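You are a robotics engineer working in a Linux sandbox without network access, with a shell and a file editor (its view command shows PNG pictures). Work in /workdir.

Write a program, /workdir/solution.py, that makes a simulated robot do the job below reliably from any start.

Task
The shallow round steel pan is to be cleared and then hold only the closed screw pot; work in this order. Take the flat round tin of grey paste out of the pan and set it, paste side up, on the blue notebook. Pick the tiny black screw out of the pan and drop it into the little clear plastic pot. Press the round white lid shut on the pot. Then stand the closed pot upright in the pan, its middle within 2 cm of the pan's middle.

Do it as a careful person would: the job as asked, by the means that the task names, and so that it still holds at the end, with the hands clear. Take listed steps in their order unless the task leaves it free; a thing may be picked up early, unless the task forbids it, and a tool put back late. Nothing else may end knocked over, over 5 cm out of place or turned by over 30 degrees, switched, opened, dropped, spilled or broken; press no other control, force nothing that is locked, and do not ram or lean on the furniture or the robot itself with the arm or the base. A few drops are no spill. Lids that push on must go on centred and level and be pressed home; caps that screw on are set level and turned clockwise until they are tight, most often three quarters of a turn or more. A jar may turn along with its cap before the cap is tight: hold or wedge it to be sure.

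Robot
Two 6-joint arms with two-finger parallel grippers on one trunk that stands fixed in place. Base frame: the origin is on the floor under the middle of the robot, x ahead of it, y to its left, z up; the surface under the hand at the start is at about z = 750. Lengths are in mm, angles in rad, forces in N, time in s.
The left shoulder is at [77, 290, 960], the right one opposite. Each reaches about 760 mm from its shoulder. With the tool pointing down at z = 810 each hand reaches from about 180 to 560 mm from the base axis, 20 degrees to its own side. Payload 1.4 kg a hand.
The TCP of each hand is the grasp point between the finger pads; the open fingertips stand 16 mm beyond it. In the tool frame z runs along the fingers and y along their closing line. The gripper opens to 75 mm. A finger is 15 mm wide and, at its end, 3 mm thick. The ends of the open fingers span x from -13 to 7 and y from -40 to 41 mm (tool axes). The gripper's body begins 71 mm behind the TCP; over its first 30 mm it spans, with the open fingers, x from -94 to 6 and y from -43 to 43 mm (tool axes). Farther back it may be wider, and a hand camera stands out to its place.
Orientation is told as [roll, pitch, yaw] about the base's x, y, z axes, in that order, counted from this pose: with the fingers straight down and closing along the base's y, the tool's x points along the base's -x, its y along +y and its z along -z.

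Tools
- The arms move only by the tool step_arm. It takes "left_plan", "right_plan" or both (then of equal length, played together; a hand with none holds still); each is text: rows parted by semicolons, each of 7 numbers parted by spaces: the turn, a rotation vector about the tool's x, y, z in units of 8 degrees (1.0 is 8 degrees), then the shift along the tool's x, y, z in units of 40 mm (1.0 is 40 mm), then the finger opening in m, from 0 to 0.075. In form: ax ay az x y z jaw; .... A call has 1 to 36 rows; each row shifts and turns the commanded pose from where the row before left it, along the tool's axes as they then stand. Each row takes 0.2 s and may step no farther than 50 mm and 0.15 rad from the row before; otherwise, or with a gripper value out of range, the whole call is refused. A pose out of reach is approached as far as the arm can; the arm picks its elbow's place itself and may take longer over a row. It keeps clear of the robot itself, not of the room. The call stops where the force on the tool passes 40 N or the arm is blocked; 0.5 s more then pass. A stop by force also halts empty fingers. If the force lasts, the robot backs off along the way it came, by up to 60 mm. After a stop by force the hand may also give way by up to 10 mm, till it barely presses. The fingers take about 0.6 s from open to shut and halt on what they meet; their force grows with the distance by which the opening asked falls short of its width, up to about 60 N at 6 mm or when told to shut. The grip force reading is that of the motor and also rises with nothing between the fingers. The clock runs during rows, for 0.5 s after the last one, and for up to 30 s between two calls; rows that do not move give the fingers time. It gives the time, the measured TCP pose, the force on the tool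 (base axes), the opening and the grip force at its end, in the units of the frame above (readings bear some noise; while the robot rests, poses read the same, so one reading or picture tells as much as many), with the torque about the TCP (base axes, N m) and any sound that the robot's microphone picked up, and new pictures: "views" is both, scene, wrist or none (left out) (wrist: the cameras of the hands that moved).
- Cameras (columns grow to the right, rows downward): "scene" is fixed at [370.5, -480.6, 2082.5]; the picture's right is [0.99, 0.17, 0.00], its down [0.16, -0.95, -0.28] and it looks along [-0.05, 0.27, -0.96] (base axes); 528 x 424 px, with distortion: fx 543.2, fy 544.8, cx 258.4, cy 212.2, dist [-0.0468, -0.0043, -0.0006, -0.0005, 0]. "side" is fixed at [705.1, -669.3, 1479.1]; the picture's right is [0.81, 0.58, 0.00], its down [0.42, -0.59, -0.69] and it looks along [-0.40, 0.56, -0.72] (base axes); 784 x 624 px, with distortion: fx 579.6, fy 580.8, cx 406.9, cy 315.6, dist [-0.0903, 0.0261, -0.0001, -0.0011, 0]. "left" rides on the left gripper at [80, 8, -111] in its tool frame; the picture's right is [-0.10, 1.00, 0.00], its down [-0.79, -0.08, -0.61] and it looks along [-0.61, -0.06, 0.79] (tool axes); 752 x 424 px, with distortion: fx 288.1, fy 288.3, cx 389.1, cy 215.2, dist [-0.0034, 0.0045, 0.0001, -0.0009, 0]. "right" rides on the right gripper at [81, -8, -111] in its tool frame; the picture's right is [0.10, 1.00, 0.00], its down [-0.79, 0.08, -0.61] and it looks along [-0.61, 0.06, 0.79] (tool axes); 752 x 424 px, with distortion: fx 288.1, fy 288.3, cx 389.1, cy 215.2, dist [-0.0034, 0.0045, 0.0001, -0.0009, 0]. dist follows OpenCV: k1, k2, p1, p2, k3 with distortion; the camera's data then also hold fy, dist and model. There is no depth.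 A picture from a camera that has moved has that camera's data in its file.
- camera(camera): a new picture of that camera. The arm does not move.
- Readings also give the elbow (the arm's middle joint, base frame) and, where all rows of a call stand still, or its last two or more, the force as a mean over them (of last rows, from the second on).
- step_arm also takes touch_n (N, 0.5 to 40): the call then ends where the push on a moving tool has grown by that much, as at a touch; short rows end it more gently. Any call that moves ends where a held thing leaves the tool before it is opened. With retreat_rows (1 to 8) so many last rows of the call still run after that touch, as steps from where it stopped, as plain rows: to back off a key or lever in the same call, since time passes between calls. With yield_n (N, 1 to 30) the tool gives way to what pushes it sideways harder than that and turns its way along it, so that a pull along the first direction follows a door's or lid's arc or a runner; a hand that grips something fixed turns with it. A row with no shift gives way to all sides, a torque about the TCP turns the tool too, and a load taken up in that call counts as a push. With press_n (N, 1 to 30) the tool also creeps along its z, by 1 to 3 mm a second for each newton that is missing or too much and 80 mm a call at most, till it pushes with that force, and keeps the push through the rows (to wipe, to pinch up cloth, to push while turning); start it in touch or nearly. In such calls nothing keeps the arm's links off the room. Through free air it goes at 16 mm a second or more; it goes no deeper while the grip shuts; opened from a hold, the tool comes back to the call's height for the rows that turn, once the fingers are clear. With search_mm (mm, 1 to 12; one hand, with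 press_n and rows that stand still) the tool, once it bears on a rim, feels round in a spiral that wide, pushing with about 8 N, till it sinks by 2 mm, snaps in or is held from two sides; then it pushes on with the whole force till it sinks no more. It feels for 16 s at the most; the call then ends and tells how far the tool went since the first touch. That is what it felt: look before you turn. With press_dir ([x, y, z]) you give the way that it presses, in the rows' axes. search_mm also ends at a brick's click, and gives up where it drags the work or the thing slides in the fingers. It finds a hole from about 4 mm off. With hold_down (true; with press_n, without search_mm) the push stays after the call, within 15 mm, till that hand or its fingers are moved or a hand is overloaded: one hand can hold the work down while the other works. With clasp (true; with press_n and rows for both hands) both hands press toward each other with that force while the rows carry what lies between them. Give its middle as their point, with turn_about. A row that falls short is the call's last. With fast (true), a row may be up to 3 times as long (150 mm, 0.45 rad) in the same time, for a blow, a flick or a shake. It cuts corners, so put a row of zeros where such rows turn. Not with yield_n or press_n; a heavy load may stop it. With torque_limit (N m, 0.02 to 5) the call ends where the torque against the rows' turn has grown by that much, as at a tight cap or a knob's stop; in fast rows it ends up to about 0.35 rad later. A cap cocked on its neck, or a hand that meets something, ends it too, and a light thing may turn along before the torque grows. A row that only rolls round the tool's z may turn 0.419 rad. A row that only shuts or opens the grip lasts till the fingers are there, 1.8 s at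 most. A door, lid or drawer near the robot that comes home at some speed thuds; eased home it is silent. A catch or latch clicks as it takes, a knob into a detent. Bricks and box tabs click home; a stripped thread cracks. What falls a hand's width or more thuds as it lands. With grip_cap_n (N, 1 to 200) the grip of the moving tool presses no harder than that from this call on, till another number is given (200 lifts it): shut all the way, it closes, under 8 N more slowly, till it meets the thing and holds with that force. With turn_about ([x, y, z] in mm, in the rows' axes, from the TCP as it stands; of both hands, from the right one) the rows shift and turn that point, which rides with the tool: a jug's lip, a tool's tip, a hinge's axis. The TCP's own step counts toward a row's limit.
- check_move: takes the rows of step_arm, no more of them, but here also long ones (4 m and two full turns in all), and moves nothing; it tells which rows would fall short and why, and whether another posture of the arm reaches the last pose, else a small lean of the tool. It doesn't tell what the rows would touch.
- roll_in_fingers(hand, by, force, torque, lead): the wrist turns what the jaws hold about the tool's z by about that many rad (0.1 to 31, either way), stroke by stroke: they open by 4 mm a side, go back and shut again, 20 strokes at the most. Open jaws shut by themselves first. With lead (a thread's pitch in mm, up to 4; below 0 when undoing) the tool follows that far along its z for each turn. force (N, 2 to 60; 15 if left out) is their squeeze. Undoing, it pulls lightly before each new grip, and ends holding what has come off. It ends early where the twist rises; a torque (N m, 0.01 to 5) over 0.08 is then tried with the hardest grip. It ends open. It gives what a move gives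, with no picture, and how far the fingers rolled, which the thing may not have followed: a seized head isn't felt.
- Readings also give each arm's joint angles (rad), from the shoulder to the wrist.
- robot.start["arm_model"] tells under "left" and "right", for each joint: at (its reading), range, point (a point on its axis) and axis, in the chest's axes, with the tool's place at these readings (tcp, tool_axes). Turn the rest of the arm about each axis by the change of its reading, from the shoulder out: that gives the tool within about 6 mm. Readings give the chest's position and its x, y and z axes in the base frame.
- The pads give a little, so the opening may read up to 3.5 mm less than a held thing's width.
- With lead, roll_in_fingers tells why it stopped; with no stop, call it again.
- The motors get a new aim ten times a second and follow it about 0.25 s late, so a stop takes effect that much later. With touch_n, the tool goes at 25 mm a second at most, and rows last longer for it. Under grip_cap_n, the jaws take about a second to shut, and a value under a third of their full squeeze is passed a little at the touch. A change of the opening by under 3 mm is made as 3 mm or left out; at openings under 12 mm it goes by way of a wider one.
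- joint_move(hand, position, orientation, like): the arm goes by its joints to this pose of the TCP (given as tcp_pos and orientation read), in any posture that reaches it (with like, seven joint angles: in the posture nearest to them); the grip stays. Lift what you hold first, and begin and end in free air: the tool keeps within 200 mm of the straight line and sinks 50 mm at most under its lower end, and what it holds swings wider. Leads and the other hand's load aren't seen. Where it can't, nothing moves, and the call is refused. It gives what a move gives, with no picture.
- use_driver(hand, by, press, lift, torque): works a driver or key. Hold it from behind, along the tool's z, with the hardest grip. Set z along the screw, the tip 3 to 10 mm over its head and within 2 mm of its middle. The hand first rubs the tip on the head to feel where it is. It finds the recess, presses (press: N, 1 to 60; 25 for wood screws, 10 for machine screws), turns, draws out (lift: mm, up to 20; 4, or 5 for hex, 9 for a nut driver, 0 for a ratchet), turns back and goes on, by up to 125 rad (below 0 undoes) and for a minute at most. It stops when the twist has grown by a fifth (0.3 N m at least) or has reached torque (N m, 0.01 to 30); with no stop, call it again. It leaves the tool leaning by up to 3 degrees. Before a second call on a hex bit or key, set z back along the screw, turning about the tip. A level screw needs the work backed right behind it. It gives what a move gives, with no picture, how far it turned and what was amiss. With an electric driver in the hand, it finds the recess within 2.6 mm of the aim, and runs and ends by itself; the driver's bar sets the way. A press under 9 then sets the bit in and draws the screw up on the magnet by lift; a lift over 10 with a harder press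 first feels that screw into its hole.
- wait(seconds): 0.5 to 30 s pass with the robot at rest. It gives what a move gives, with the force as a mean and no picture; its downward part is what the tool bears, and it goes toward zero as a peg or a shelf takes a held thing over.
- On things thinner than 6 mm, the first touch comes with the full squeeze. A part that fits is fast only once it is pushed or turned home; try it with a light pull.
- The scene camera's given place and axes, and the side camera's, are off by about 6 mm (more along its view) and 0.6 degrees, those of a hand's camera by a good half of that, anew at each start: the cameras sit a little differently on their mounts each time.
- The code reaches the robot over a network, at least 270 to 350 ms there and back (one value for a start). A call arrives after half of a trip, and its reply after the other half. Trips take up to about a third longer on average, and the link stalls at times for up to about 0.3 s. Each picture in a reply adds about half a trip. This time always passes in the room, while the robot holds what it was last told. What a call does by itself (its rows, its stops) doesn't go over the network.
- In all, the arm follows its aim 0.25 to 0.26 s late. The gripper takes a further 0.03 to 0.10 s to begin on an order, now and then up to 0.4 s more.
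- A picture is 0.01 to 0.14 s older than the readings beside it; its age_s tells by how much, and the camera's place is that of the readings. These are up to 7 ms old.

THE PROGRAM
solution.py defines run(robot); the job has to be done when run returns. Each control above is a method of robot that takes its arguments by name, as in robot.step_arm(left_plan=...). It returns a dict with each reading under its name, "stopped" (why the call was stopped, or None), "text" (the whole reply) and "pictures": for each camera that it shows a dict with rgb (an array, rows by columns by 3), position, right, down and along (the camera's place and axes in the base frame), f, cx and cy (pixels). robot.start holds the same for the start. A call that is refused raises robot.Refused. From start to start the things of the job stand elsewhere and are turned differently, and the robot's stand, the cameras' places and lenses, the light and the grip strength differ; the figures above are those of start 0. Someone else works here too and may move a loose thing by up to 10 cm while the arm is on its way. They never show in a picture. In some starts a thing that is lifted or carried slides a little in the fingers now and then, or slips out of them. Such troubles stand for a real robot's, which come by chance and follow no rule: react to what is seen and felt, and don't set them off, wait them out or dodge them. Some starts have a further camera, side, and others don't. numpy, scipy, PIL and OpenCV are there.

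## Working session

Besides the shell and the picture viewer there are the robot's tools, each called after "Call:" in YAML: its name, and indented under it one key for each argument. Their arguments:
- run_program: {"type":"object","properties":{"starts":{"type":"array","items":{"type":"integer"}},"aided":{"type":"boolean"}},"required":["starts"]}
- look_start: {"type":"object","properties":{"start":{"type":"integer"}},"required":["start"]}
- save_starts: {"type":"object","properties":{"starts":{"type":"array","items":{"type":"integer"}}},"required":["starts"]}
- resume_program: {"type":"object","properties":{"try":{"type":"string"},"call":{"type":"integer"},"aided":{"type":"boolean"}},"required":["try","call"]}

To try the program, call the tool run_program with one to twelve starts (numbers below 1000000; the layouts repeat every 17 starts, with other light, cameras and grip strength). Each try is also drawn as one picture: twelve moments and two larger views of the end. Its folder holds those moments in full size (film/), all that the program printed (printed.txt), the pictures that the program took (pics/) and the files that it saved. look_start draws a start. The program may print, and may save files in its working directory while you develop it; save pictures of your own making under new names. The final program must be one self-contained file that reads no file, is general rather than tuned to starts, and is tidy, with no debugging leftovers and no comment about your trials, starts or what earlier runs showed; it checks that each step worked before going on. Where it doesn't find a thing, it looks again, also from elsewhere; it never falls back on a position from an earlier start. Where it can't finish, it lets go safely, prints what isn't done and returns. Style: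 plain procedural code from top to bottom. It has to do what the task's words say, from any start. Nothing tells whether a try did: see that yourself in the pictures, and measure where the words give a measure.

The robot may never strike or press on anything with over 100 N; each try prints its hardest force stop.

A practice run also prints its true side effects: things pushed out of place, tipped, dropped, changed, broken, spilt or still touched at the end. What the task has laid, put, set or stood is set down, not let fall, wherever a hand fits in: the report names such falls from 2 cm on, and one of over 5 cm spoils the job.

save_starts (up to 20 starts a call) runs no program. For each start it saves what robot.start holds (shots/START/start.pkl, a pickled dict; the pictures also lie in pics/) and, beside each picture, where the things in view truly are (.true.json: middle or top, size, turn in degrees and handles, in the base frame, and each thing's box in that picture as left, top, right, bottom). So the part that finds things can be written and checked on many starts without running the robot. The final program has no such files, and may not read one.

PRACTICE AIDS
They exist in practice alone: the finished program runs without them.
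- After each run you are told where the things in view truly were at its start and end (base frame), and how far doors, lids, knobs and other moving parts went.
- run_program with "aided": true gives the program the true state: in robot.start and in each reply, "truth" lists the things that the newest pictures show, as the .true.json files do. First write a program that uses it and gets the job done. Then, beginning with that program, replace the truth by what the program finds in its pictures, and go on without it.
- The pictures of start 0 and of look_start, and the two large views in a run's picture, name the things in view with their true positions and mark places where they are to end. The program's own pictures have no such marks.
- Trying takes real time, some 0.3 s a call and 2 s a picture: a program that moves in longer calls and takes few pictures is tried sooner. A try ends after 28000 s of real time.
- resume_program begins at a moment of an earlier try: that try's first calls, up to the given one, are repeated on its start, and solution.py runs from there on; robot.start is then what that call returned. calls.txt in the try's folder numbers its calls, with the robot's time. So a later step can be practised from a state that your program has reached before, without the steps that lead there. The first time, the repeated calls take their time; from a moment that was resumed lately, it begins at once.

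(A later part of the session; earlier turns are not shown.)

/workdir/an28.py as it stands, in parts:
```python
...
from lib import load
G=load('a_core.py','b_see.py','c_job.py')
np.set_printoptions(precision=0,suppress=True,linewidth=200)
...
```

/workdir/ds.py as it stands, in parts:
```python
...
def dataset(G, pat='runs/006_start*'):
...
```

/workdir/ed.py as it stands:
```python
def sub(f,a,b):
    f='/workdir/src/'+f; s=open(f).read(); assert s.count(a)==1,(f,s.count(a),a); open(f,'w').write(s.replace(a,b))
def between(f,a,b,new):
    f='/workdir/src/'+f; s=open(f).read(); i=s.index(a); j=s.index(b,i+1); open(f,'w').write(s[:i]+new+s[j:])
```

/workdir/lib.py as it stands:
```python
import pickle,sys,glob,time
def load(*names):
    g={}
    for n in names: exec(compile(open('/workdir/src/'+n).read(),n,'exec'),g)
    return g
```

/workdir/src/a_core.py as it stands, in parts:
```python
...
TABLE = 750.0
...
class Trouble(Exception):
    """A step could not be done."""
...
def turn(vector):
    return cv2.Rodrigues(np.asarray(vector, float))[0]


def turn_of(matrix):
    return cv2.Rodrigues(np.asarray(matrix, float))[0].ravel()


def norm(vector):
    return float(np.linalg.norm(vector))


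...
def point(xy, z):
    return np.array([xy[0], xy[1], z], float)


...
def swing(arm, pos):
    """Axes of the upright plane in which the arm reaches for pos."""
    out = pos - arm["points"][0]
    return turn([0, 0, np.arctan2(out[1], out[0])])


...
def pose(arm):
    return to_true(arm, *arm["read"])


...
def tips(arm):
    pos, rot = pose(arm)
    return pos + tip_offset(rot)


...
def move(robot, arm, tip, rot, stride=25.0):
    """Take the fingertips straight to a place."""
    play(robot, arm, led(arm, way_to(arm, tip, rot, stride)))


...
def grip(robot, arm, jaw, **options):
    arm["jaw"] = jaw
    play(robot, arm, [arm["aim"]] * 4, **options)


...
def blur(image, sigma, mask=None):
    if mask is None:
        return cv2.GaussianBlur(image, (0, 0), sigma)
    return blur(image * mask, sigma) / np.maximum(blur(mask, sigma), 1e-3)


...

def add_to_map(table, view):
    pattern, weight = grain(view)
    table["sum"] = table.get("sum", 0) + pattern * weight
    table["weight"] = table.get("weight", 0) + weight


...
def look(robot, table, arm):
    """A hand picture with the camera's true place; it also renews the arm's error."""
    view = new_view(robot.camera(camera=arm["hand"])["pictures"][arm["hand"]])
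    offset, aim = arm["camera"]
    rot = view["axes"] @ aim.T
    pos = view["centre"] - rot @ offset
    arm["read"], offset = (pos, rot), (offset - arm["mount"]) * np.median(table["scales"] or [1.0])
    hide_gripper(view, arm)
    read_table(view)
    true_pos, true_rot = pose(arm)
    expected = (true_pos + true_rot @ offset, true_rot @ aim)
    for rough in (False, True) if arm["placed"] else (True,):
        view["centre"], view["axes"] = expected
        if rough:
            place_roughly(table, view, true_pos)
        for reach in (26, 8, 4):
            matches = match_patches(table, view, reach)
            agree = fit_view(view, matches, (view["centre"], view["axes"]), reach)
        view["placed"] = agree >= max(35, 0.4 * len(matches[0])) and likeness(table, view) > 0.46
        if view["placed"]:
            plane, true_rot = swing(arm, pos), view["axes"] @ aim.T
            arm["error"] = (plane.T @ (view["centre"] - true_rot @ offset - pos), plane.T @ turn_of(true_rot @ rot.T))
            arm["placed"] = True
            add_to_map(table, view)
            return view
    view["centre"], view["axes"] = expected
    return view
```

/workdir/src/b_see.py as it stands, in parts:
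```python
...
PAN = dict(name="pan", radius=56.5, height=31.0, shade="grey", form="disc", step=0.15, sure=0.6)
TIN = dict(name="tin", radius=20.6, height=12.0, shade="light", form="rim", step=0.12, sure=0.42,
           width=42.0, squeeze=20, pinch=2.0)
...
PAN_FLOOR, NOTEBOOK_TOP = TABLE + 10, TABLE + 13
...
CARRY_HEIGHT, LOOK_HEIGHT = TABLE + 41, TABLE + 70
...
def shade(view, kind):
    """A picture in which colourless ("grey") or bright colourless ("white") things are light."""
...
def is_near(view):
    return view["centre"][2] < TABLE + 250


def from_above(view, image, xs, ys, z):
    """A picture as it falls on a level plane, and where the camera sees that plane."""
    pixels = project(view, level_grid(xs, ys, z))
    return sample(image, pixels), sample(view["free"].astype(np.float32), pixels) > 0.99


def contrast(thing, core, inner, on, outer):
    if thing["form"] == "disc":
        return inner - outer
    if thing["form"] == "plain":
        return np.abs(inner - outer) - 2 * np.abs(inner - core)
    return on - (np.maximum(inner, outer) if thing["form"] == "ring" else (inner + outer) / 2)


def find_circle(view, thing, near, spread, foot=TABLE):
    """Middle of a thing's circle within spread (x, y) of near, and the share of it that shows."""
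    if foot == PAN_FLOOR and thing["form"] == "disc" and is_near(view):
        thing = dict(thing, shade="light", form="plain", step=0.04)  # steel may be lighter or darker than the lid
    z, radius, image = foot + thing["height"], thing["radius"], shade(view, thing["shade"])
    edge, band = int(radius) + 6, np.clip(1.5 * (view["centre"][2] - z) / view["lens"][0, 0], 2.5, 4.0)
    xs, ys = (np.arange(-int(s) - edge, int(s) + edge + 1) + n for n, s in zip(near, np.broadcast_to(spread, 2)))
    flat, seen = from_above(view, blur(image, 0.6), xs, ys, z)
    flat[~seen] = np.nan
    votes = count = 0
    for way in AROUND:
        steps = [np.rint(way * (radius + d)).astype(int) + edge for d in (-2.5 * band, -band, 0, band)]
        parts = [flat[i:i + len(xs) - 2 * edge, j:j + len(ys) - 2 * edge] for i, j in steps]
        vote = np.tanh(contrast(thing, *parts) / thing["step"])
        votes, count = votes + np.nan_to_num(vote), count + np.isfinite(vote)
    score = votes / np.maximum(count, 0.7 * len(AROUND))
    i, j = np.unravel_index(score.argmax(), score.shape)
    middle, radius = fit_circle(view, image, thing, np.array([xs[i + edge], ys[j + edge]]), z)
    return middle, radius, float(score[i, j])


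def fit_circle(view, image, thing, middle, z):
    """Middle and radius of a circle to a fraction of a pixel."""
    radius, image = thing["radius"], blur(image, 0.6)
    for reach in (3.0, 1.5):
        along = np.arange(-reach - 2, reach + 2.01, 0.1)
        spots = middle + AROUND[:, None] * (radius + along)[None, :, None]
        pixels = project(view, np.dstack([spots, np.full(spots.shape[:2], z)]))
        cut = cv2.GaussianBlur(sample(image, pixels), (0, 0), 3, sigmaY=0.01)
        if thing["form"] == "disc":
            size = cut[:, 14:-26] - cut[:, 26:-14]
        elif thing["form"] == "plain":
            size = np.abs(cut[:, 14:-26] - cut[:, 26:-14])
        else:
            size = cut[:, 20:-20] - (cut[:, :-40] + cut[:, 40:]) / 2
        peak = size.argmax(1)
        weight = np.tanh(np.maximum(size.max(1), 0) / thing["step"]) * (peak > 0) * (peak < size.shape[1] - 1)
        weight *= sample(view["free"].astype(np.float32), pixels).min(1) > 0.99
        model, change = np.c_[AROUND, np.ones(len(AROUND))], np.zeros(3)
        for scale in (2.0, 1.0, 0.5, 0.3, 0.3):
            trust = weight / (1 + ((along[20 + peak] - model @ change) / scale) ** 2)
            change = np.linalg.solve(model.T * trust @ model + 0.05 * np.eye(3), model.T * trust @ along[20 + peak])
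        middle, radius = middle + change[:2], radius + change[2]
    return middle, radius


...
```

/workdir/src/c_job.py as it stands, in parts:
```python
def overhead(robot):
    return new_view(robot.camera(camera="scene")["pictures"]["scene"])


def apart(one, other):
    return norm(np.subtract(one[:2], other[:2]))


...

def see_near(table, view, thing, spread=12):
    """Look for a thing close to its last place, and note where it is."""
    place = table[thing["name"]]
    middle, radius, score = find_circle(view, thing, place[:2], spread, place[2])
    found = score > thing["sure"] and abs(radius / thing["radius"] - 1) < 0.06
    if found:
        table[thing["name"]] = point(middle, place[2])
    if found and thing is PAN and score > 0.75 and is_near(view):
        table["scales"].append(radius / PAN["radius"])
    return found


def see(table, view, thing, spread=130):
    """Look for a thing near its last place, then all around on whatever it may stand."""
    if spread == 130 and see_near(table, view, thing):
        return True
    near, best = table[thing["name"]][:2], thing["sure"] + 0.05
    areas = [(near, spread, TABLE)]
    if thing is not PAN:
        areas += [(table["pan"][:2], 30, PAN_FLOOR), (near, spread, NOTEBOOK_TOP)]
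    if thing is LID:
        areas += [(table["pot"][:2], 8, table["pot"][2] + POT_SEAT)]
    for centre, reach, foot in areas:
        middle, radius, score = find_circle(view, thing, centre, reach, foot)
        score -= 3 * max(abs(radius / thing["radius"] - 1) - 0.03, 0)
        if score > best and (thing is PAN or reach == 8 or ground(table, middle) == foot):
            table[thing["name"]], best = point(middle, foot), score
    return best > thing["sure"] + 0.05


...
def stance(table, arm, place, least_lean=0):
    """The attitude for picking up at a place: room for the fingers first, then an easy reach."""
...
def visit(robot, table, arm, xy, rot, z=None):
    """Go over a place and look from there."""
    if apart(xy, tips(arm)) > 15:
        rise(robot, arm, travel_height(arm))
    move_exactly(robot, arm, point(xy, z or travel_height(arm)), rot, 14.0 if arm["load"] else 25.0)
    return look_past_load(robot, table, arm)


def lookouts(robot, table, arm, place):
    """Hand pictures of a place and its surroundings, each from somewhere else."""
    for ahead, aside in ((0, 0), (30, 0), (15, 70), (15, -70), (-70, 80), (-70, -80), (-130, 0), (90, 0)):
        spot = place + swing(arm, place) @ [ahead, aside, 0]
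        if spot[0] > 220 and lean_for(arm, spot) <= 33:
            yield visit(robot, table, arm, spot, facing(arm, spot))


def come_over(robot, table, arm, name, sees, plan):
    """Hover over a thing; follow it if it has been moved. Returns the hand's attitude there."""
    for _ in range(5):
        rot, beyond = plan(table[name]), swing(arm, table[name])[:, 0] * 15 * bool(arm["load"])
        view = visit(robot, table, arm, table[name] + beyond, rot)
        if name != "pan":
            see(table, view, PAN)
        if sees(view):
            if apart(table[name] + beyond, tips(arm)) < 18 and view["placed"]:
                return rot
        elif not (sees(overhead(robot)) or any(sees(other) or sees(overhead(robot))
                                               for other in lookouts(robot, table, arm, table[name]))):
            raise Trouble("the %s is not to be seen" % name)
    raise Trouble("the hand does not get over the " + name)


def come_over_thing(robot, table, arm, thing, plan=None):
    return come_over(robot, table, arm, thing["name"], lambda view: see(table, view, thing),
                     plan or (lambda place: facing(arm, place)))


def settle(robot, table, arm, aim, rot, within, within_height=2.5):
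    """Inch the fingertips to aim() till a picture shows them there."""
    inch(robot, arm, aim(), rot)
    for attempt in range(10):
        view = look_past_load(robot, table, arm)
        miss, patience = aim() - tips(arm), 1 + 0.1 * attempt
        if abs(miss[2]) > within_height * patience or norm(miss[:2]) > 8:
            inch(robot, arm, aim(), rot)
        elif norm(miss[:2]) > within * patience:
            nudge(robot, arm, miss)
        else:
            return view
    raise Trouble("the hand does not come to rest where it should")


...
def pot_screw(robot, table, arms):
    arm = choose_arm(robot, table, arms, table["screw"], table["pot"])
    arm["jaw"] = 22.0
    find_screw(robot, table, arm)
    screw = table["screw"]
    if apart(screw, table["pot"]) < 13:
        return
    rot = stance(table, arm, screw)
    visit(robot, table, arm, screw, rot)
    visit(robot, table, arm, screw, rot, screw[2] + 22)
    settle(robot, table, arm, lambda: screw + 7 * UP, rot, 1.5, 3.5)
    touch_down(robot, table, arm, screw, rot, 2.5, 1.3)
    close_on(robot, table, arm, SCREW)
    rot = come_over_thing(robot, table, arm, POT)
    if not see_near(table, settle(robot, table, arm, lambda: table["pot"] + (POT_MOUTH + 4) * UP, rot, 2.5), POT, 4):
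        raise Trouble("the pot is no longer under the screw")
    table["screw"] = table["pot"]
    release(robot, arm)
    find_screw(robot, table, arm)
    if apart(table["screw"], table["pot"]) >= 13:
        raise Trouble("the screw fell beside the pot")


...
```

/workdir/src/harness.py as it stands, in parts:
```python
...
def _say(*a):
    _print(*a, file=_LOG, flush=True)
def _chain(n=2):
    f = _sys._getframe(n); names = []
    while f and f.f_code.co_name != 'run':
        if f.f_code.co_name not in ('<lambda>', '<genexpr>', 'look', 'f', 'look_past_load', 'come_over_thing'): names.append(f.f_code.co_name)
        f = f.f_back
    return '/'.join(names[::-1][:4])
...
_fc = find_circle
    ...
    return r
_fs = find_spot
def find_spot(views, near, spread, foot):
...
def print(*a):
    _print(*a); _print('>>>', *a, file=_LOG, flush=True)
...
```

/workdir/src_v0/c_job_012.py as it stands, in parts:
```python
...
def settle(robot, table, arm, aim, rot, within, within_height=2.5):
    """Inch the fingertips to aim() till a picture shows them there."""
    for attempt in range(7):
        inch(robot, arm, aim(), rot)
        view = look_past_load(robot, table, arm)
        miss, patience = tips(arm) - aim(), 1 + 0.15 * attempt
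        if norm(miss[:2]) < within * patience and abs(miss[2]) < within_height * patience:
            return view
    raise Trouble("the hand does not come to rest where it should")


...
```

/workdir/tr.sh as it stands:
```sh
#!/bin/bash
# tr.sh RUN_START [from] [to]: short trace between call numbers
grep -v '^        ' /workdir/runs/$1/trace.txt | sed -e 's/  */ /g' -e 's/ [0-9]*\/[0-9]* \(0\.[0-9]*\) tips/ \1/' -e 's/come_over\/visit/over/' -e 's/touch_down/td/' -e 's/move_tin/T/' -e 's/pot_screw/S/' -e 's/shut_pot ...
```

```bash
cd /workdir && sed -n 1,200p runs/017_start123/trace.txt | awk '{ if ($1+0>0 && $2 ~ /^[lr]$/) n=$1+0; if (n<=40) print }' | sed -e 's/  */ /g' | cut -c1-130; ./tr.sh 017_start123 150 215; grep "pan\[" runs/017_start124/trace.txt | cut -c1-200
```

```text
 pot (scene) 400 foot 750 -> [540.8 163. ] r14.63 s0.09
 pot (scene) 30 foot 760 -> [425. 13.1] r17.70 s0.09
 pot (scene) 400 foot 763 -> [532.2 255.6] r16.75 s0.10
 5 l survey/sweep 198/245 0.73 tips [418.5 179. 913. ] lean 6 gap 75.1 | tin[450, 3, 766]/0 book[430, -174, 757]/0 pot[530, 238, 7
 7 l survey/sweep 242/306 0.87 tips [323.7 150.6 881.5] lean 12 gap 75.1 |
 9 l survey/sweep 201/280 0.82 tips [458.1 310.1 881.7] lean 1 gap 75.1 | screw[450, 38, 762]/0
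 11 l survey/sweep 243/288 0.80 tips [424.1 35.6 876.8] lean 5 gap 75.1 |
 14 r survey/sweep 236/266 0.69 tips [ 420.6 -142.6 908.4] lean 3 gap 75.1 |
 16 r survey/sweep 276/307 0.77 tips [ 328.1 -149.6 882.7] lean 12 gap 75.1 |
 18 r survey/sweep 190/218 0.74 tips [ 444.6 -309.6 882.6] lean 1 gap 75.1 |
 20 r survey/sweep 203/237 0.76 tips [450.2 -24. 875.3] lean 5 gap 75.1 |
 pot (scene) 400 foot 750 -> [540.8 163. ] r14.63 s0.09
 pot (scene) 30 foot 760 -> [425. 13.1] r17.70 s0.09
 pot (scene) 400 foot 763 -> [532.2 255.6] r16.75 s0.10
 pot 400 foot 750 -> [538.7 70.7] r16.18 s0.08
 pot 30 foot 760 -> [455.2 19.6] r17.24 s0.06
 pot 400 foot 763 -> [ 678.7 -300.7] r15.91 s0.09
 pot 400 foot 750 -> [568. 389.2] r16.68 s0.11
 pot 30 foot 760 -> [450.2 26.1] r16.99 s0.06
 pot 400 foot 763 -> [553.7 378.5] r16.21 s0.12
 pot 400 foot 750 -> [534.6 261.8] r16.68 s0.64
 pot 30 foot 760 -> [450.3 23.9] r18.07 s0.11
 pot 400 foot 763 -> [526.5 266.1] r15.80 s0.81
 lid (scene) 400 foot 750 -> [371.3 160.4] r18.85 s1.00
 lid (scene) 30 foot 760 -> [452.4 18.1] r18.72 s0.46
 lid (scene) 400 foot 763 -> [371.7 154.7] r18.58 s1.00
 lid (scene) 8 foot 767 -> [533.6 258.1] r18.48 s0.32
 tin (scene) 30 foot 760 -> [453.5 20.9] r20.66 s0.48
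 23 r move_tin/choose_arm/make_ready/sweep 305/322 0.76 tips [ 407.2 -160.9 908.8] lean 5 gap 75.1 |
 25 r move_tin/choose_arm/make_ready/sweep 307/335 0.82 tips [ 328.9 -150.2 881.8] lean 12 gap 75.1 |
 27 r move_tin/take/come_over/visit 159/177 0.85 tips [462. 28.3 818.2] lean 15 gap 55.1 |
 pan 12 foot 750 -> [453.5 38.8] r58.11 s0.76
 tin 12 foot 760 -> [453.6 21.6] r21.43 s0.40
 tin 130 foot 750 -> [377.5 149.7] r22.08 s0.43
 tin 30 foot 760 -> [453.6 21.6] r21.43 s0.38
 tin 130 foot 763 -> [453.2 19.6] r21.02 s0.55
 tin (scene) 12 foot 760 -> [453.6 20.5] r20.58 s0.54
 30 r move_tin/take/come_over/visit 148/158 0.88 tips [451.5 22.3 816.8] lean 12 gap 55.1 |
 pan 12 foot 750 -> [453.2 38.9] r58.24 s0.76
 tin 12 foot 760 -> [453.8 21.6] r21.44 s0.43
 32 r move_tin/take/visit 146/151 0.90 tips [452. 20.7 788.4] lean 12 gap 55.1 |
 tin 8 foot 760 -> [453.7 21.7] r21.50 s0.42
 34 r move_tin/take/come_over/visit 169/182 0.89 tips [455.3 21.7 819. ] lean 12 gap 55.1 |
 pan 12 foot 750 -> [453.5 38.7] r58.14 s0.74
 tin 12 foot 760 -> [453.7 21.6] r21.45 s0.33
 tin 130 foot 750 -> [541.6 -71.5] r20.23 s0.39
 tin 30 foot 760 -> [453.7 21.6] r21.45 s0.37
 tin 130 foot 763 -> [453.2 19.6] r21.07 s0.56
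 tin (scene) 12 foot 760 -> [453.4 20.4] r20.22 s0.41
 tin (scene) 130 foot 750 -> [454. 23.4] r20.43 s0.46
 tin (scene) 30 foot 760 -> [453.4 20.4] r20.21 s0.42
 tin (scene) 130 foot 763 -> [453.3 19.5] r20.18 s0.41
 37 r move_tin/take/come_over/lookouts 167/185 0.87 tips [452.9 23.3 821.2] lean 12 gap 55.1 |
 tin 12 foot 760 -> [453.6 21.3] r21.04 s0.88
 39 r move_tin/take/come_over/visit 181/194 0.90 tips [453.3 18.5 820.2] lean 12 gap 55.1 |
 pan 12 foot 750 -> [453.5 38.7] r58.15 s0.74
 tin 12 foot 760 -> [453.7 21.7] r21.47 s0.42
 tin 130 foot 750 -> [541.5 -71.7] r20.36 s0.37
 tin 30 foot 760 -> [453.7 21.7] r21.47 s0.40
 tin 130 foot 763 -> [453.1 19.6] r21.07 s0.62
 tin (scene) 12 foot 760 -> [453.8 20.4] r20.10 s0.37
 tin (scene) 130 foot 750 -> [454.3 23.6] r20.43 s0.41
 tin (scene) 30 foot 760 -> [453.8 20.3] r20.06 s0.37
 tin (scene) 130 foot 763 -> [453.7 19.6] r20.18 s0.37
151 l L/take/visit 0.87 [371.4 160.6 772.8] l6 g49.9 |
153 l L/take/settle 0.86 [372.2 160. 761.7] l5 g49.9 |
155 l L/take/td 0.86 [372. 160.2 749.7] l5 g49.7 |
157 l L/take/close_on 0.87 [372.2 160.1 749.7] l5 g36.2 |
160 l L/over 0.95 [559.5 265.3 793.2] l6 g36.2 | lid[553, 241, 796]/1
162 l L/seat_lid/settle 0.95 [535.7 263.1 777.6] l5 g36.2 | lid[530, 239, 781]/0
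164 l L/seat_lid/settle 0.95 [537.4 262.6 773.3] l5 g36.2 | lid[532, 238, 777]/0
166 l L/seat_lid/settle 0.95 [533.8 261.5 772.4] l4 g36.2 | lid[529, 237, 776]/1
168 l L/seat_lid/settle 0.96 [535.3 261.3 770.9] l4 g36.2 | lid[530, 237, 774]/1
170 l L/seat_lid/settle 0.96 [536.6 263. 774.6] l4 g36.2 | lid[531, 239, 778]/1
172 l L/seat_lid/settle 0.96 [534. 262.8 775. ] l4 g36.2 | lid[529, 239, 778]/1
174 l L/seat_lid/settle 0.96 [536.1 262.4 777.3] l4 g36.2 | lid[531, 238, 781]/1
176 l L/seat_lid/settle 0.97 [536.6 261.8 774. ] l4 g36.2 | lid[531, 238, 777]/1
178 l L/seat_lid/settle 0.97 [533.5 262.2 772.1] l3 g36.2 | lid[528, 238, 775]/2
180 l L/seat_lid/settle 0.97 [535.8 261.8 771. ] l3 g36.2 | lid[531, 238, 774]/1
182 l L/seat_lid/settle 0.97 [532.8 262.5 769.8] l3 g36.2 | screw[537, 240, 756]/63 pot[528, 238, 761]/2 lid[528, 238, 773]/3
>>> While pressing the lid shut: the hand does not come to rest where it should.
186 l free_hand/visit 0.88 [363.3 156.9 792.1] l5 g36.2 | screw[536, 240, 756]/63 lid[361, 137, 795]/1
188 l free_hand/set_down/settle 0.86 [372.5 160.2 756.8] l4 g36.2 | lid[370, 140, 761]/1
190 l free_hand/set_down/td 0.87 [372.5 160.4 750.3] l4 g36.2 | lid[370, 140, 754]/2
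196 l L/take/over 0.88 [373.6 160.1 822.4] l9 g49.1 | lid[371, 140, 754]/0
198 l L/take/visit 0.89 [371.7 161.5 774.3] l9 g49.1 |
200 l L/take/settle 0.87 [372.5 160.8 762.9] l9 g49.1 |
202 l L/take/td 0.87 [372.3 161. 749.7] l8 g49.1 |
204 l L/take/close_on 0.87 [372.6 161.5 749.8] l8 g36.0 | lid[371, 141, 754]/0
207 l L/over 0.96 [559.8 266.5 794.6] l8 g36.0 | lid[555, 242, 797]/1
209 l L/seat_lid/settle 0.95 [531.4 263. 776.6] l8 g36.0 | lid[527, 239, 780]/0
211 l L/seat_lid/settle 0.96 [532.1 262.7 772. ] l8 g36.0 | lid[528, 239, 775]/0
213 l L/seat_lid 0.96 [532.8 262.5 768.1] l8 g36.0 | screw[537, 240, 756]/62 pot[529, 238, 761]/0 lid[528, 238, 772]/0
 press 12 [535. 261.9 766. ] [-3.3, 0.9, 11.2]
>>> [call 215 t=586.3] heard: snap
 press 18 [536.7 262. 764.3] [-7.7, 0.8, 17.3]
  5 l survey/sweep                               263/320 0.62 tips [433.1 153.2 903.9] lean 8 gap 75.0 | tin[500, 53, 766]/0 book[460, -205, 756]/0 pot[466, 297, 761]/0 lid[420, 190, 754]/0 pan[500, 7
 40 r move_tin/come_over/visit                   70/77 0.73 tips [ 476.7 -204.9  792.9] lean 20 gap 41.0 | tin[478, -196, 799]/0 screw[499, 83, 762]/61 pan[500, 67, 766]/0
```

```bash
cd /workdir && cat > an32.py <<'EOF'
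import pickle,numpy as np,sys
np.set_printoptions(precision=0,suppress=True,linewidth=200)
d='runs/'+sys.argv[1]
M=pickle.load(open(d+'/moves.pkl','rb')); prev=None
for m in M:
    if int(sys.argv[2])<=m['call']<=int(sys.argv[3]):
        print(m['call'],'%-6s'%m['kind'][:6],'d_aim',1000*(m['aims'][-1]-prev),'dq',1000*(m['q']-m['q0']),'aim-q',1000*(m['aims'][-1]-m['q']),'bias',1000*m['bias'])
    prev=m['aims'][-1]
EOF
python3 an32.py 017_start123 159 183
```

```text
159 move_e d_aim [ -355.   682. -1231.   546.     1.   -13.] dq [ -354.   642. -1187.   525.    -1.   -15.] aim-q [  1.  33. -68.  38.   0.   6.] bias [  1.   1. -14.  11.  -3.   0.]
161 move   d_aim [  19. -158.  345. -181.   16.   27.] dq [  15. -116.  289. -151.   13.   26.] aim-q [  5. -10. -13.   8.   3.   7.] bias [  1.  20. -46.  27.  -1.   3.]
163 inch   d_aim [ -4.  52. -33.  11. -16.  -3.] dq [ -0.  19. -19.   3.  -2.  -0.] aim-q [  1.  23. -27.  15. -11.   4.] bias [  1.  20. -46.  27.  -1.   3.]
165 nudge  d_aim [ 0.  0.  0. 12. -3.  0.] dq [-2.  1.  3. 10. -9. -1.] aim-q [  3.  21. -30.  18.  -5.   4.] bias [  1.  20. -46.  27.  -1.   3.]
167 nudge  d_aim [ 0.  0.  0. -7.  7.  0.] dq [ 0.  3. -1. -7.  2.  0.] aim-q [  3.  18. -29.  18.  -0.   4.] bias [  1.  20. -46.  27.  -1.   3.]
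169 inch   d_aim [ -2. -16. -17.  20.   8.  -1.] dq [  1.  -1. -15.  14.  11.  -0.] aim-q [  1.   4. -32.  25.  -3.   4.] bias [  1.  20. -46.  27.  -1.   3.]
171 nudge  d_aim [ 0.  0.  0.  5. -9.  0.] dq [ 0. -1.  1.  9. -4.  1.] aim-q [  0.   4. -33.  21.  -8.   2.] bias [  1.  20. -46.  27.  -1.   3.]
173 nudge  d_aim [ 0.  0.  0. -6. -3.  0.] dq [-1. -1. -7.  1. -2. -1.] aim-q [  1.   6. -26.  14.  -8.   4.] bias [  1.  20. -46.  27.  -1.   3.]
175 inch   d_aim [ -0.  36. -21.   9.  -0.  -0.] dq [ -0.  13. -11.   1.  -3.  -0.] aim-q [  1.  29. -36.  22.  -6.   4.] bias [  1.  20. -46.  27.  -1.   3.]
177 nudge  d_aim [ 0.  0.  0. 10.  0.  0.] dq [ 2.  5. -0.  9.  0.  1.] aim-q [ -0.  24. -35.  23.  -6.   3.] bias [  1.  20. -46.  27.  -1.   3.]
179 nudge  d_aim [ 0.  0.  0. -8.  0.  0.] dq [-0.  6. -8. -4. -0. -0.] aim-q [ -0.  18. -28.  19.  -6.   3.] bias [  1.  20. -46.  27.  -1.   3.]
181 nudge  d_aim [0. 0. 0. 8. 0. 0.] dq [-1. -1.  6.  4.  2.  0.] aim-q [  1.  18. -34.  22.  -8.   3.] bias [  1.  20. -46.  27.  -1.   3.]
183 inch   d_aim [  0. -19. -13.  -1.   4.   0.] dq [ -1.  -1. -13.  -2.  -2.  -0.] aim-q [  2.   1. -33.  22.  -2.   4.] bias [  1.  20. -46.  27.  -1.   3.]
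```

```bash
cd /workdir && cat > an33.py <<'EOF'
import pickle,cv2,numpy as np,glob
from lib import load
from ds import dataset
G=load('a_core.py','b_see.py')
np.set_printoptions(precision=1,suppress=True,linewidth=200)
keep=[]
for p in sorted(glob.glob('runs/01[5-7]_start*')):
    d=dataset(G,p)[0]
    raw=pickle.load(open(p+'/log.pkl','rb'))[2]
    vs=[(v,r) for v,r in zip(d['views'],raw) if v['tag'].startswith(('move_tin/take/come_over/visit','move_tin/take/visit','move_tin/take/settle','move_tin/visit'))]
    cl=[r for r in raw if r['tag']=='move_tin/take/close_on']
    if not cl: continue
    sc=[]
    for v,r in zip(d['views'],raw):
        if v['tag'].startswith(('move_tin/take/come','pot_screw/find')) and len(sc)<4:
            m,rad,s=G['find_circle'](v,G['PAN'],r['places']['pan'][:2],12,750); sc.append(rad/56.5)
    for v,r in vs[:9]:
        pl=r['places']['tin'] if v['tag']=='move_tin/visit' else cl[0]['places']['tin']
        keep.append(dict(name=p[5:],view={k:v[k] for k in ('rgb','centre','axes','lens','dist','free','tag','call')},place=pl,scale=float(np.median(sc))))
pickle.dump(keep,open('/tmp/tins.pkl','wb')); print(len(keep))
print(sorted(set((k['name'][-3:],round(k['scale'],3)) for k in keep),key=lambda x:x[1]))
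EOF
python3 an33.py
cat > an34.py <<'EOF'
import pickle,cv2,numpy as np
from lib import load
G=load('a_core.py','b_see.py')
K=pickle.load(open('/tmp/tins.pkl','rb'))
T=G['TIN']; c0=G['contrast']
forms={'rim':c0,'on-in':lambda t,c,i,o,u:o-i,'mix':lambda t,c,i,o,u:o-0.75*i-0.25*u,'mixabs':lambda t,c,i,o,u:o-(i+np.minimum(o,u))/2}
for nm,f in forms.items():
  for scaled in (0,1):
    G['contrast']=f; R=[]
    for k in K:
        s=k['scale'] if scaled else 1
        t=dict(T,radius=T['radius']*s,height=(k['place'][2]-750+12)*s-(k['place'][2]-750))
        m,r,sc=G['find_circle'](k['view'],t,k['place'][:2],12,k['place'][2])
        m2,r2,sc2=G['find_circle'](k['view'],t,k['place'][:2]+[0,0],100,750) if k['view']['tag'].endswith('over/visit') else (m,r,0)
        R.append((sc,np.linalg.norm(m-k['place'][:2]),r/t['radius'],sc2 if np.linalg.norm(m2-m)>25 else 0,k['view']['tag']=='move_tin/visit'))
    R=np.array(R)
    for nb in (0,1):
        Q=R[R[:,4]==nb]
        print('%-7s scaled%d nb%d'%(nm,scaled,nb),'score',np.percentile(Q[:,0],[0,5,20,50]).round(2),'err',np.percentile(Q[:,1],[50,95,100]).round(1),'r',np.percentile(Q[:,2],[0,5,50,95,100]).round(3),'false',Q[:,3].max().round(2))
EOF
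python3 an34.py
```

```text
146
[('110', 0.987), ('110', 0.988), ('107', 0.99), ('108', 0.992), ('128', 0.993), ('119', 0.993), ('116', 0.994), ('106', 0.995), ('111', 0.998), ('103', 0.998), ('129', 0.998), ('121', 0.998), ('115', 0.999), ('120', 1.001), ('109', 1.001), ('101', 1.001), ('112', 1.003), ('127', 1.005), ('113', 1.006), ('105', 1.006), ('125', 1.008), ('122', 1.01), ('114', 1.01), ('124', 1.011), ('t20', 1.011), ('118', 1.014), ('117', 1.015), ('126', 1.016), ('123', 1.029)]
rim     scaled0 nb0 score [0.3  0.42 0.64 0.83] err [0.1 0.4 3.5] r [0.98  0.982 1.007 1.042 1.046] false 0.43
rim     scaled0 nb1 score [0.78 0.82 0.85 0.9 ] err [1.8 3.5 4.2] r [0.976 0.978 0.993 1.004 1.008] false 0.0
rim     scaled1 nb0 score [0.49 0.59 0.67 0.86] err [0.2 0.6 3.5] r [0.991 0.991 1.003 1.02  1.023] false 0.45
rim     scaled1 nb1 score [0.78 0.85 0.9  0.94] err [1.9 3.7 4.5] r [0.984 0.985 0.991 0.994 1.001] false 0.0
on-in   scaled0 nb0 score [0.58 0.63 0.78 0.87] err [0.1 0.4 3.5] r [0.98  0.982 1.007 1.042 1.046] false 0.66
on-in   scaled0 nb1 score [0.63 0.63 0.72 0.79] err [1.8 3.5 4.2] r [0.976 0.978 0.993 1.005 1.008] false 0.0
on-in   scaled1 nb0 score [0.67 0.73 0.84 0.91] err [0.2 0.6 3.5] r [0.991 0.991 1.003 1.02  1.022] false 0.69
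on-in   scaled1 nb1 score [0.63 0.69 0.76 0.82] err [1.9 3.7 4.5] r [0.984 0.985 0.991 0.994 1.001] false 0.0
mix     scaled0 nb0 score [0.53 0.62 0.79 0.9 ] err [0.1 0.4 3.5] r [0.98  0.982 1.007 1.042 1.046] false 0.51
mix     scaled0 nb1 score [0.73 0.74 0.81 0.87] err [1.8 3.5 4.2] r [0.976 0.978 0.993 1.005 1.008] false 0.0
mix     scaled1 nb0 score [0.66 0.72 0.83 0.91] err [0.2 0.6 3.5] r [0.991 0.991 1.003 1.02  1.022] false 0.58
mix     scaled1 nb1 score [0.75 0.79 0.85 0.9 ] err [1.9 3.7 4.5] r [0.984 0.985 0.991 0.994 1.001] false 0.0
mixabs  scaled0 nb0 score [0.74 0.77 0.84 0.92] err [0.1 0.4 3.5] r [0.98  0.982 1.007 1.042 1.046] false 0.53
mixabs  scaled0 nb1 score [0.79 0.82 0.86 0.91] err [1.8 3.5 4.2] r [0.976 0.978 0.993 1.005 1.008] false 0.0
mixabs  scaled1 nb0 score [0.8  0.82 0.87 0.92] err [0.2 0.6 3.5] r [0.991 0.991 1.003 1.02  1.022] false 0.56
mixabs  scaled1 nb1 score [0.79 0.85 0.9  0.94] err [1.9 3.7 4.5] r [0.984 0.985 0.991 0.994 1.001] false 0.0
```

```bash
cd /workdir && python3 - <<'EOF'
from ed import *
sub('b_see.py','''    return on - (np.maximum(inner, outer) if thing["form"] == "ring" else (inner + outer) / 2)
''','''    if thing["form"] == "rim":
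        return on - (inner + np.minimum(on, outer)) / 2
    return on - np.maximum(inner, outer)
''')
sub('b_see.py','step=0.12, sure=0.42','step=0.12, sure=0.58')
sub('b_see.py','''def find_circle(view, thing, near, spread, foot=TABLE):
    """Middle of a thing's circle within spread (x, y) of near, and the share of it that shows."""
''','''def find_circle(view, thing, near, spread, foot, scale):
    """Middle of a thing's circle within spread (x, y) of near, its size against the true one, and how much of it shows."""
''')
sub('b_see.py','''    z, radius, image = foot + thing["height"], thing["radius"], shade(view, thing["shade"])
''','''    z, radius = TABLE + (foot + thing["height"] - TABLE) * scale, thing["radius"] * scale
    image = blur(shade(view, thing["shade"]), 0.6)
''')
sub('b_see.py','from_above(view, blur(image, 0.6), xs, ys, z)','from_above(view, image, xs, ys, z)')
sub('b_see.py','''    middle, radius = fit_circle(view, image, thing, np.array([xs[i + edge], ys[j + edge]]), z)
    return middle, radius, float(score[i, j])''','''    middle, fitted = fit_circle(view, image, thing, np.array([xs[i + edge], ys[j + edge]]), radius, z)
    return middle, fitted / radius, float(score[i, j])''')
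sub('b_see.py','''def fit_circle(view, image, thing, middle, z):
    """Middle and radius of a circle to a fraction of a pixel."""
    radius, image = thing["radius"], blur(image, 0.6)
''','''def fit_circle(view, image, thing, middle, radius, z):
    """Middle and radius of a circle to a fraction of a pixel."""
''')
sub('a_core.py','''def add_to_map(''','''def map_scale(table):
    """How much larger than life the map is, by the pan's size in it."""
    return float(np.median(table["scales"] or [1.0]))


def add_to_map(''')
sub('a_core.py','''np.median(table["scales"] or [1.0])
    hide''','''map_scale(table)
    hide''')
between('c_job.py','def see_near(','def see(table','''def see_near(table, view, thing, spread=12):
    """Look for a thing close to its last place, and note where it is."""
    place = table[thing["name"]]
    middle, size, score = find_circle(view, thing, place[:2], spread, place[2], map_scale(table))
    found = score > thing["sure"] and abs(size - 1) < 0.06
    if found:
        table[thing["name"]] = point(middle, place[2])
    if found and thing is PAN and score > 0.7 and is_near(view):
        table["scales"].append(size * map_scale(table))
    return found


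''')
sub('c_job.py','''        middle, radius, score = find_circle(view, thing, centre, reach, foot)
        score -= 3 * max(abs(radius / thing["radius"] - 1) - 0.03, 0)''','''        middle, size, score = find_circle(view, thing, centre, reach, foot, map_scale(table))
        score -= 3 * max(abs(size - 1) - 0.03, 0)''')
sub('c_job.py','1 + 0.1 * attempt','1 + 0.15 * attempt')
between('harness.py','def find_circle(','_fs = find_spot','''def find_circle(view, thing, near, spread, foot, scale):
    r = _fc(view, thing, near, spread, foot, scale)
    if thing is not PAN or r[2] < 0.8: _say('        %s%s %s foot %d -> %s r%.3f s%.2f' % (thing['name'], ' (scene)' * int(view['centre'][2] > 1200), np.max(spread), foot, r[0], r[1], r[2]))
    return r
''')
EOF
./mk.sh a_core.py b_see.py c_job.py harness.py
cat > an35.py <<'EOF'
import pickle,cv2,numpy as np,glob
from lib import load
G=load('a_core.py','b_see.py','c_job.py')
np.set_printoptions(precision=0,suppress=True,linewidth=200)
for d in sorted(glob.glob('runs/01[67]_start*')):
    start,log,views=pickle.load(open(d+'/log.pkl','rb'))
    sc=G['new_view']([r for n,k,r in log if n=='camera' and k['camera']=='scene'][0]['pictures']['scene'])
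    pl=[v for v in views if v['tag']=='move_tin/take/close_on'][0]['places']
    pl['pot']=[v for v in views if v['tag']=='pot_screw/settle' and v['load']][0]['places']['pot']
    o=d[5:]
    for T,n,f in ((G['TIN'],'tin',760),(G['POT'],'pot',750)):
        m,r,s=G['find_circle'](sc,T,pl[n][:2],30,f,1.0)
        o+=' %s %s r%.2f s%.2f'%(n,m-pl[n][:2],r,s)
    m,r,s=G['find_circle'](sc,G['TIN'],(475,50),(210,400),750,1.0)
    print(o,'| any tin %s r%.2f s%.2f'%(m-pl['tin'][:2],r,s))
EOF
python3 an35.py
```

```text
016_start101 tin [-0. -0.] r0.96 s0.51 pot [ 0. -0.] r1.01 s0.52 | any tin [-1.  3.] r0.97 s0.54
016_start103 tin [ 1. -1.] r0.98 s0.41 pot [ 0. -0.] r0.99 s0.64 | any tin [5. 0.] r0.99 s0.44
016_start105 tin [-0.  1.] r0.98 s0.47 pot [-0.  0.] r1.00 s0.36 | any tin [-0.  3.] r0.99 s0.48
016_start110 tin [ -0. -15.] r1.00 s0.33 pot [0. 0.] r0.98 s0.51 | any tin [10. 57.] r1.01 s0.45
016_start111 tin [-0. -0.] r0.98 s0.36 pot [0. 0.] r1.00 s0.56 | any tin [238. 389.] r1.02 s0.45
016_start112 tin [-0.  0.] r1.00 s0.48 pot [-0. -2.] r1.00 s0.67 | any tin [-2.  1.] r1.00 s0.51
016_start113 tin [-0. -1.] r0.99 s0.63 pot [-0. -0.] r1.01 s0.84 | any tin [-2. -0.] r1.00 s0.67
016_start114 tin [-0. -0.] r0.99 s0.58 pot [ 0. -0.] r1.01 s0.53 | any tin [-1.  2.] r1.00 s0.60
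016_start115 tin [-1. -2.] r0.98 s0.57 pot [-0. -1.] r1.01 s0.79 | any tin [-2.  1.] r0.99 s0.60
016_start116 tin [-1. -1.] r0.96 s0.36 pot [ 0. -1.] r0.99 s0.45 | any tin [ 140. -283.] r0.95 s0.42
016_start117 tin [-0. -1.] r0.99 s0.47 pot [-0. -0.] r1.01 s0.41 | any tin [0. 3.] r1.00 s0.50
016_start118 tin [-0.  1.] r0.98 s0.39 pot [-0.  1.] r1.00 s0.28 | any tin [12. 59.] r1.03 s0.43
017_start110 tin [ -0. -16.] r0.99 s0.33 pot [0. 0.] r0.98 s0.51 | any tin [10. 57.] r1.01 s0.45
017_start119 tin [-0. -0.] r0.97 s0.41 pot [ 0. -0.] r0.97 s0.51 | any tin [230. 343.] r1.01 s0.51
017_start120 tin [ 1. -1.] r1.02 s0.61 pot [-0. -0.] r1.00 s0.66 | any tin [ 5. -2.] r1.03 s0.61
017_start121 tin [-1.  1.] r0.97 s0.47 pot [-0.  0.] r1.00 s0.60 | any tin [-1. -1.] r0.98 s0.49
017_start122 tin [-0.  0.] r0.98 s0.43 pot [-0. -0.] r0.99 s0.23 | any tin [260. 380.] r1.01 s0.51
017_start123 tin [-0. -1.] r1.00 s0.50 pot [-1.  1.] r1.05 s0.07 | any tin [0. 2.] r1.01 s0.54
017_start124 tin [-0. -1.] r0.97 s0.47 pot [ 0. -0.] r1.00 s0.44 | any tin [-0.  1.] r0.98 s0.49
017_start125 tin [-2. -0.] r1.03 s0.43 pot [-0. -0.] r1.00 s0.62 | any tin [-3. -3.] r1.03 s0.45
017_start126 tin [-0. -1.] r0.99 s0.46 pot [-0. -0.] r1.02 s0.74 | any tin [-1.  1.] r1.00 s0.53
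017_start127 tin [-0.  0.] r0.96 s0.45 pot [-0. -0.] r1.01 s0.41 | any tin [1. 2.] r0.98 s0.51
017_start128 tin [-0. -0.] r0.99 s0.65 pot [-0. -0.] r0.99 s0.77 | any tin [-1.  2.] r1.00 s0.70
017_start129 tin [ 1. -0.] r1.00 s0.66 pot [-0.  0.] r0.99 s0.77 | any tin [ 4. -1.] r1.01 s0.68
```

```bash
cd /workdir && cat > jumps.py <<'EOF'
import pickle,numpy as np,glob,sys
# things that jump while no hand is near; held things that leave
for d in sorted(sum([glob.glob('runs/'+p) for p in sys.argv[1:]],[])):
    try: start,log,views=pickle.load(open(d+'/log.pkl','rb'))
    except Exception: continue
    th={t['name']:(np.array(t['centre']),0) for t in start.get('truth',[]) if 'centre' in t}
    tags={v['call']:v['tag'] for v in views}; tag=''; tcp={}; T=0
    for i,(n,k,r) in enumerate(log):
        tag=tags.get(i,tag)
        for h in ('left','right'):
            if h+'_tcp_pos' in r: tcp[h]=np.array(r[h+'_tcp_pos']); T=r['time_s']
        if 'left the tool' in str(r.get('stopped')): print(d[5:],'call',i+1,'SLIP after',tag)
        for t in r.get('truth',[]):
            if 'centre' not in t: continue
            c=np.array(t['centre'])
            if t['name'] in th:
                o,j=th[t['name']]
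                if np.linalg.norm((c-o)[:2])>8 and abs(c[2]-o[2])<2 and c[2]<769.5 and t['name']!='cover screw':
                    print(d[5:],'calls',j,i+1,'t',T,t['name'],o,'->',c,tag,[v.round() for v in tcp.values()])
            th[t['name']]=(c,i+1)
EOF
python3 jumps.py '00[6-9]*' '01*' | cut -c1-220
```

```text
006_start5 calls 22 23 t 59.3 screw pot [466. 297. 761.] -> [376. 331. 761.] screw pot 860 [array([469., 295., 812.]), array([ 272., -429.,  976.])]
012_start20 call 19 SLIP after move_tin/take
012_start20 call 34 SLIP after move_tin/take
012_start20 call 221 SLIP after shut_pot/lay_lid/touch_down
012_start20 call 312 SLIP after free_hand/visit
014_start20 calls 57 58 t 139.6 screw pot [484. 252. 761.] -> [495. 256. 761.] settle [array([488., 252., 792.]), array([ 271., -433.,  971.])]
016_start105 calls 112 113 t 301.3 screw pot [487. 252. 761.] -> [479. 253. 762.] shut_pot/seat_lid [array([479., 250., 784.]), array([ 292., -422.,  971.])]
016_start110 calls 105 106 t 278.9 screw pot [478. 242. 760.] -> [461. 244. 760.] shut_pot/seat_lid [array([476., 242., 767.]), array([ 264., -433.,  963.])]
016_start110 calls 105 106 t 278.9 screw pot lid [499. 238. 765.] -> [484. 240. 765.] shut_pot/seat_lid [array([476., 242., 767.]), array([ 264., -433.,  963.])]
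016_start110 calls 106 107 t 281.9 screw pot [461. 244. 760.] -> [414. 251. 761.] shut_pot/seat_lid [array([430., 248., 778.]), array([ 264., -433.,  963.])]
```

```bash
cd /workdir && python3 - <<'EOF'
from ed import *
between('c_job.py','def come_over(','def come_over_thing','''def come_over(robot, table, arm, name, sees, plan):
    """Hover over a thing; follow it if it has been moved. Returns the hand's attitude there."""
    for _ in range(5):
        beyond = swing(arm, table[name])[:, 0] * 15 * bool(arm["load"])
        view = visit(robot, table, arm, table[name] + beyond, plan(table[name]))
        if name != "pan":
            see(table, view, PAN)
        if sees(view):
            if apart(table[name] + beyond, tips(arm)) < 18 and view["placed"]:
                return plan(table[name])
        elif not (sees(overhead(robot)) or any(sees(other) or sees(overhead(robot))
                                               for other in lookouts(robot, table, arm, table[name]))):
            raise Trouble("the %s is not to be seen" % name)
    raise Trouble("the hand does not get over the " + name)


''')
sub('c_job.py','''    rot = stance(table, arm, screw)
    visit(robot, table, arm, screw, rot)
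    visit(robot, table, arm, screw, rot, screw[2] + 22)
''','''    rot, pan = stance(table, arm, screw), table["pan"]
    for z in (LOOK_HEIGHT, PAN_FLOOR + 27):
        see(table, visit(robot, table, arm, screw, rot, z), PAN)
        if apart(table["pan"], pan) > 3:
            raise Trouble("the pan has been moved")
''')
EOF
cat > src/faults.py <<'EOF'

# ======== fault injection (dev)
FAULTS = __FAULTS__
_me = move_exactly
def move_exactly(robot, arm, tip, rot, stride=25.0):
    name = arm['load'] and arm['load']['thing']['name']
    if name in FAULTS and apart(tip, tips(arm)) > 40:
        FAULTS.remove(name)
        rng = np.random.default_rng(int(abs(tips(arm)[0]) * 1000))
        f = rng.uniform(0, 0.95); here, axes = tips(arm), pose(arm)[1]
        def at(f): return here + f * (tip - here), turn(f * turn_of(rot @ axes.T)) @ axes
        move(robot, arm, *at(f), stride)
        arm['jaw'] = arm['load']['thing']['width'] + 3
        move(robot, arm, *at(f + 20 / apart(tip, here)), 7.0)
        grip(robot, arm, 0.0)
        _say('>>> INJECTED drop of', name, 'at', tips(arm), 'f %.2f' % f)
        raise Trouble('injected drop of the ' + name)
    return _me(robot, arm, tip, rot, stride)
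def _shifted(step, names):
    def g(robot, table, arms):
        for n in names:
            if 'move ' + n in FAULTS:
                FAULTS.remove('move ' + n)
                a = np.random.default_rng(int(abs(table[n][0]) * 1000)).uniform(0, 6.28); d = 95 * np.array([np.cos(a), np.sin(a), 0])
                for m in [n] + ['tin', 'screw'] * (n == 'pan' and step.__name__ == 'move_tin'): table[m] = table[m] + d
                if n == 'notebook': table['cover'] = (table['cover'] + d[:2]).astype(np.float32)
                _say('>>> INJECTED shift of', n, d)
        return step(robot, table, arms)
    return g
move_tin = _shifted(move_tin, ['pan', 'notebook']); pot_screw = _shifted(pot_screw, ['pot'])
shut_pot = _shifted(shut_pot, ['lid', 'pot']); stand_pot = _shifted(stand_pot, ['pan'])
EOF
cat > mkf.sh <<'EOF'
#!/bin/bash
cd /workdir/src; sed "s/__FAULTS__/$1/" faults.py > /tmp/f.py; cat a_core.py b_see.py c_job.py harness.py /tmp/f.py > ../solution.py; python3 -m py_compile ../solution.py
EOF
chmod +x mkf.sh; sed -i "s/'look', 'f', /'look', 'f', 'g', /" src/harness.py; ./mkf.sh "['tin','screw','lid','shut pot']"
```

```text
(no output)
```

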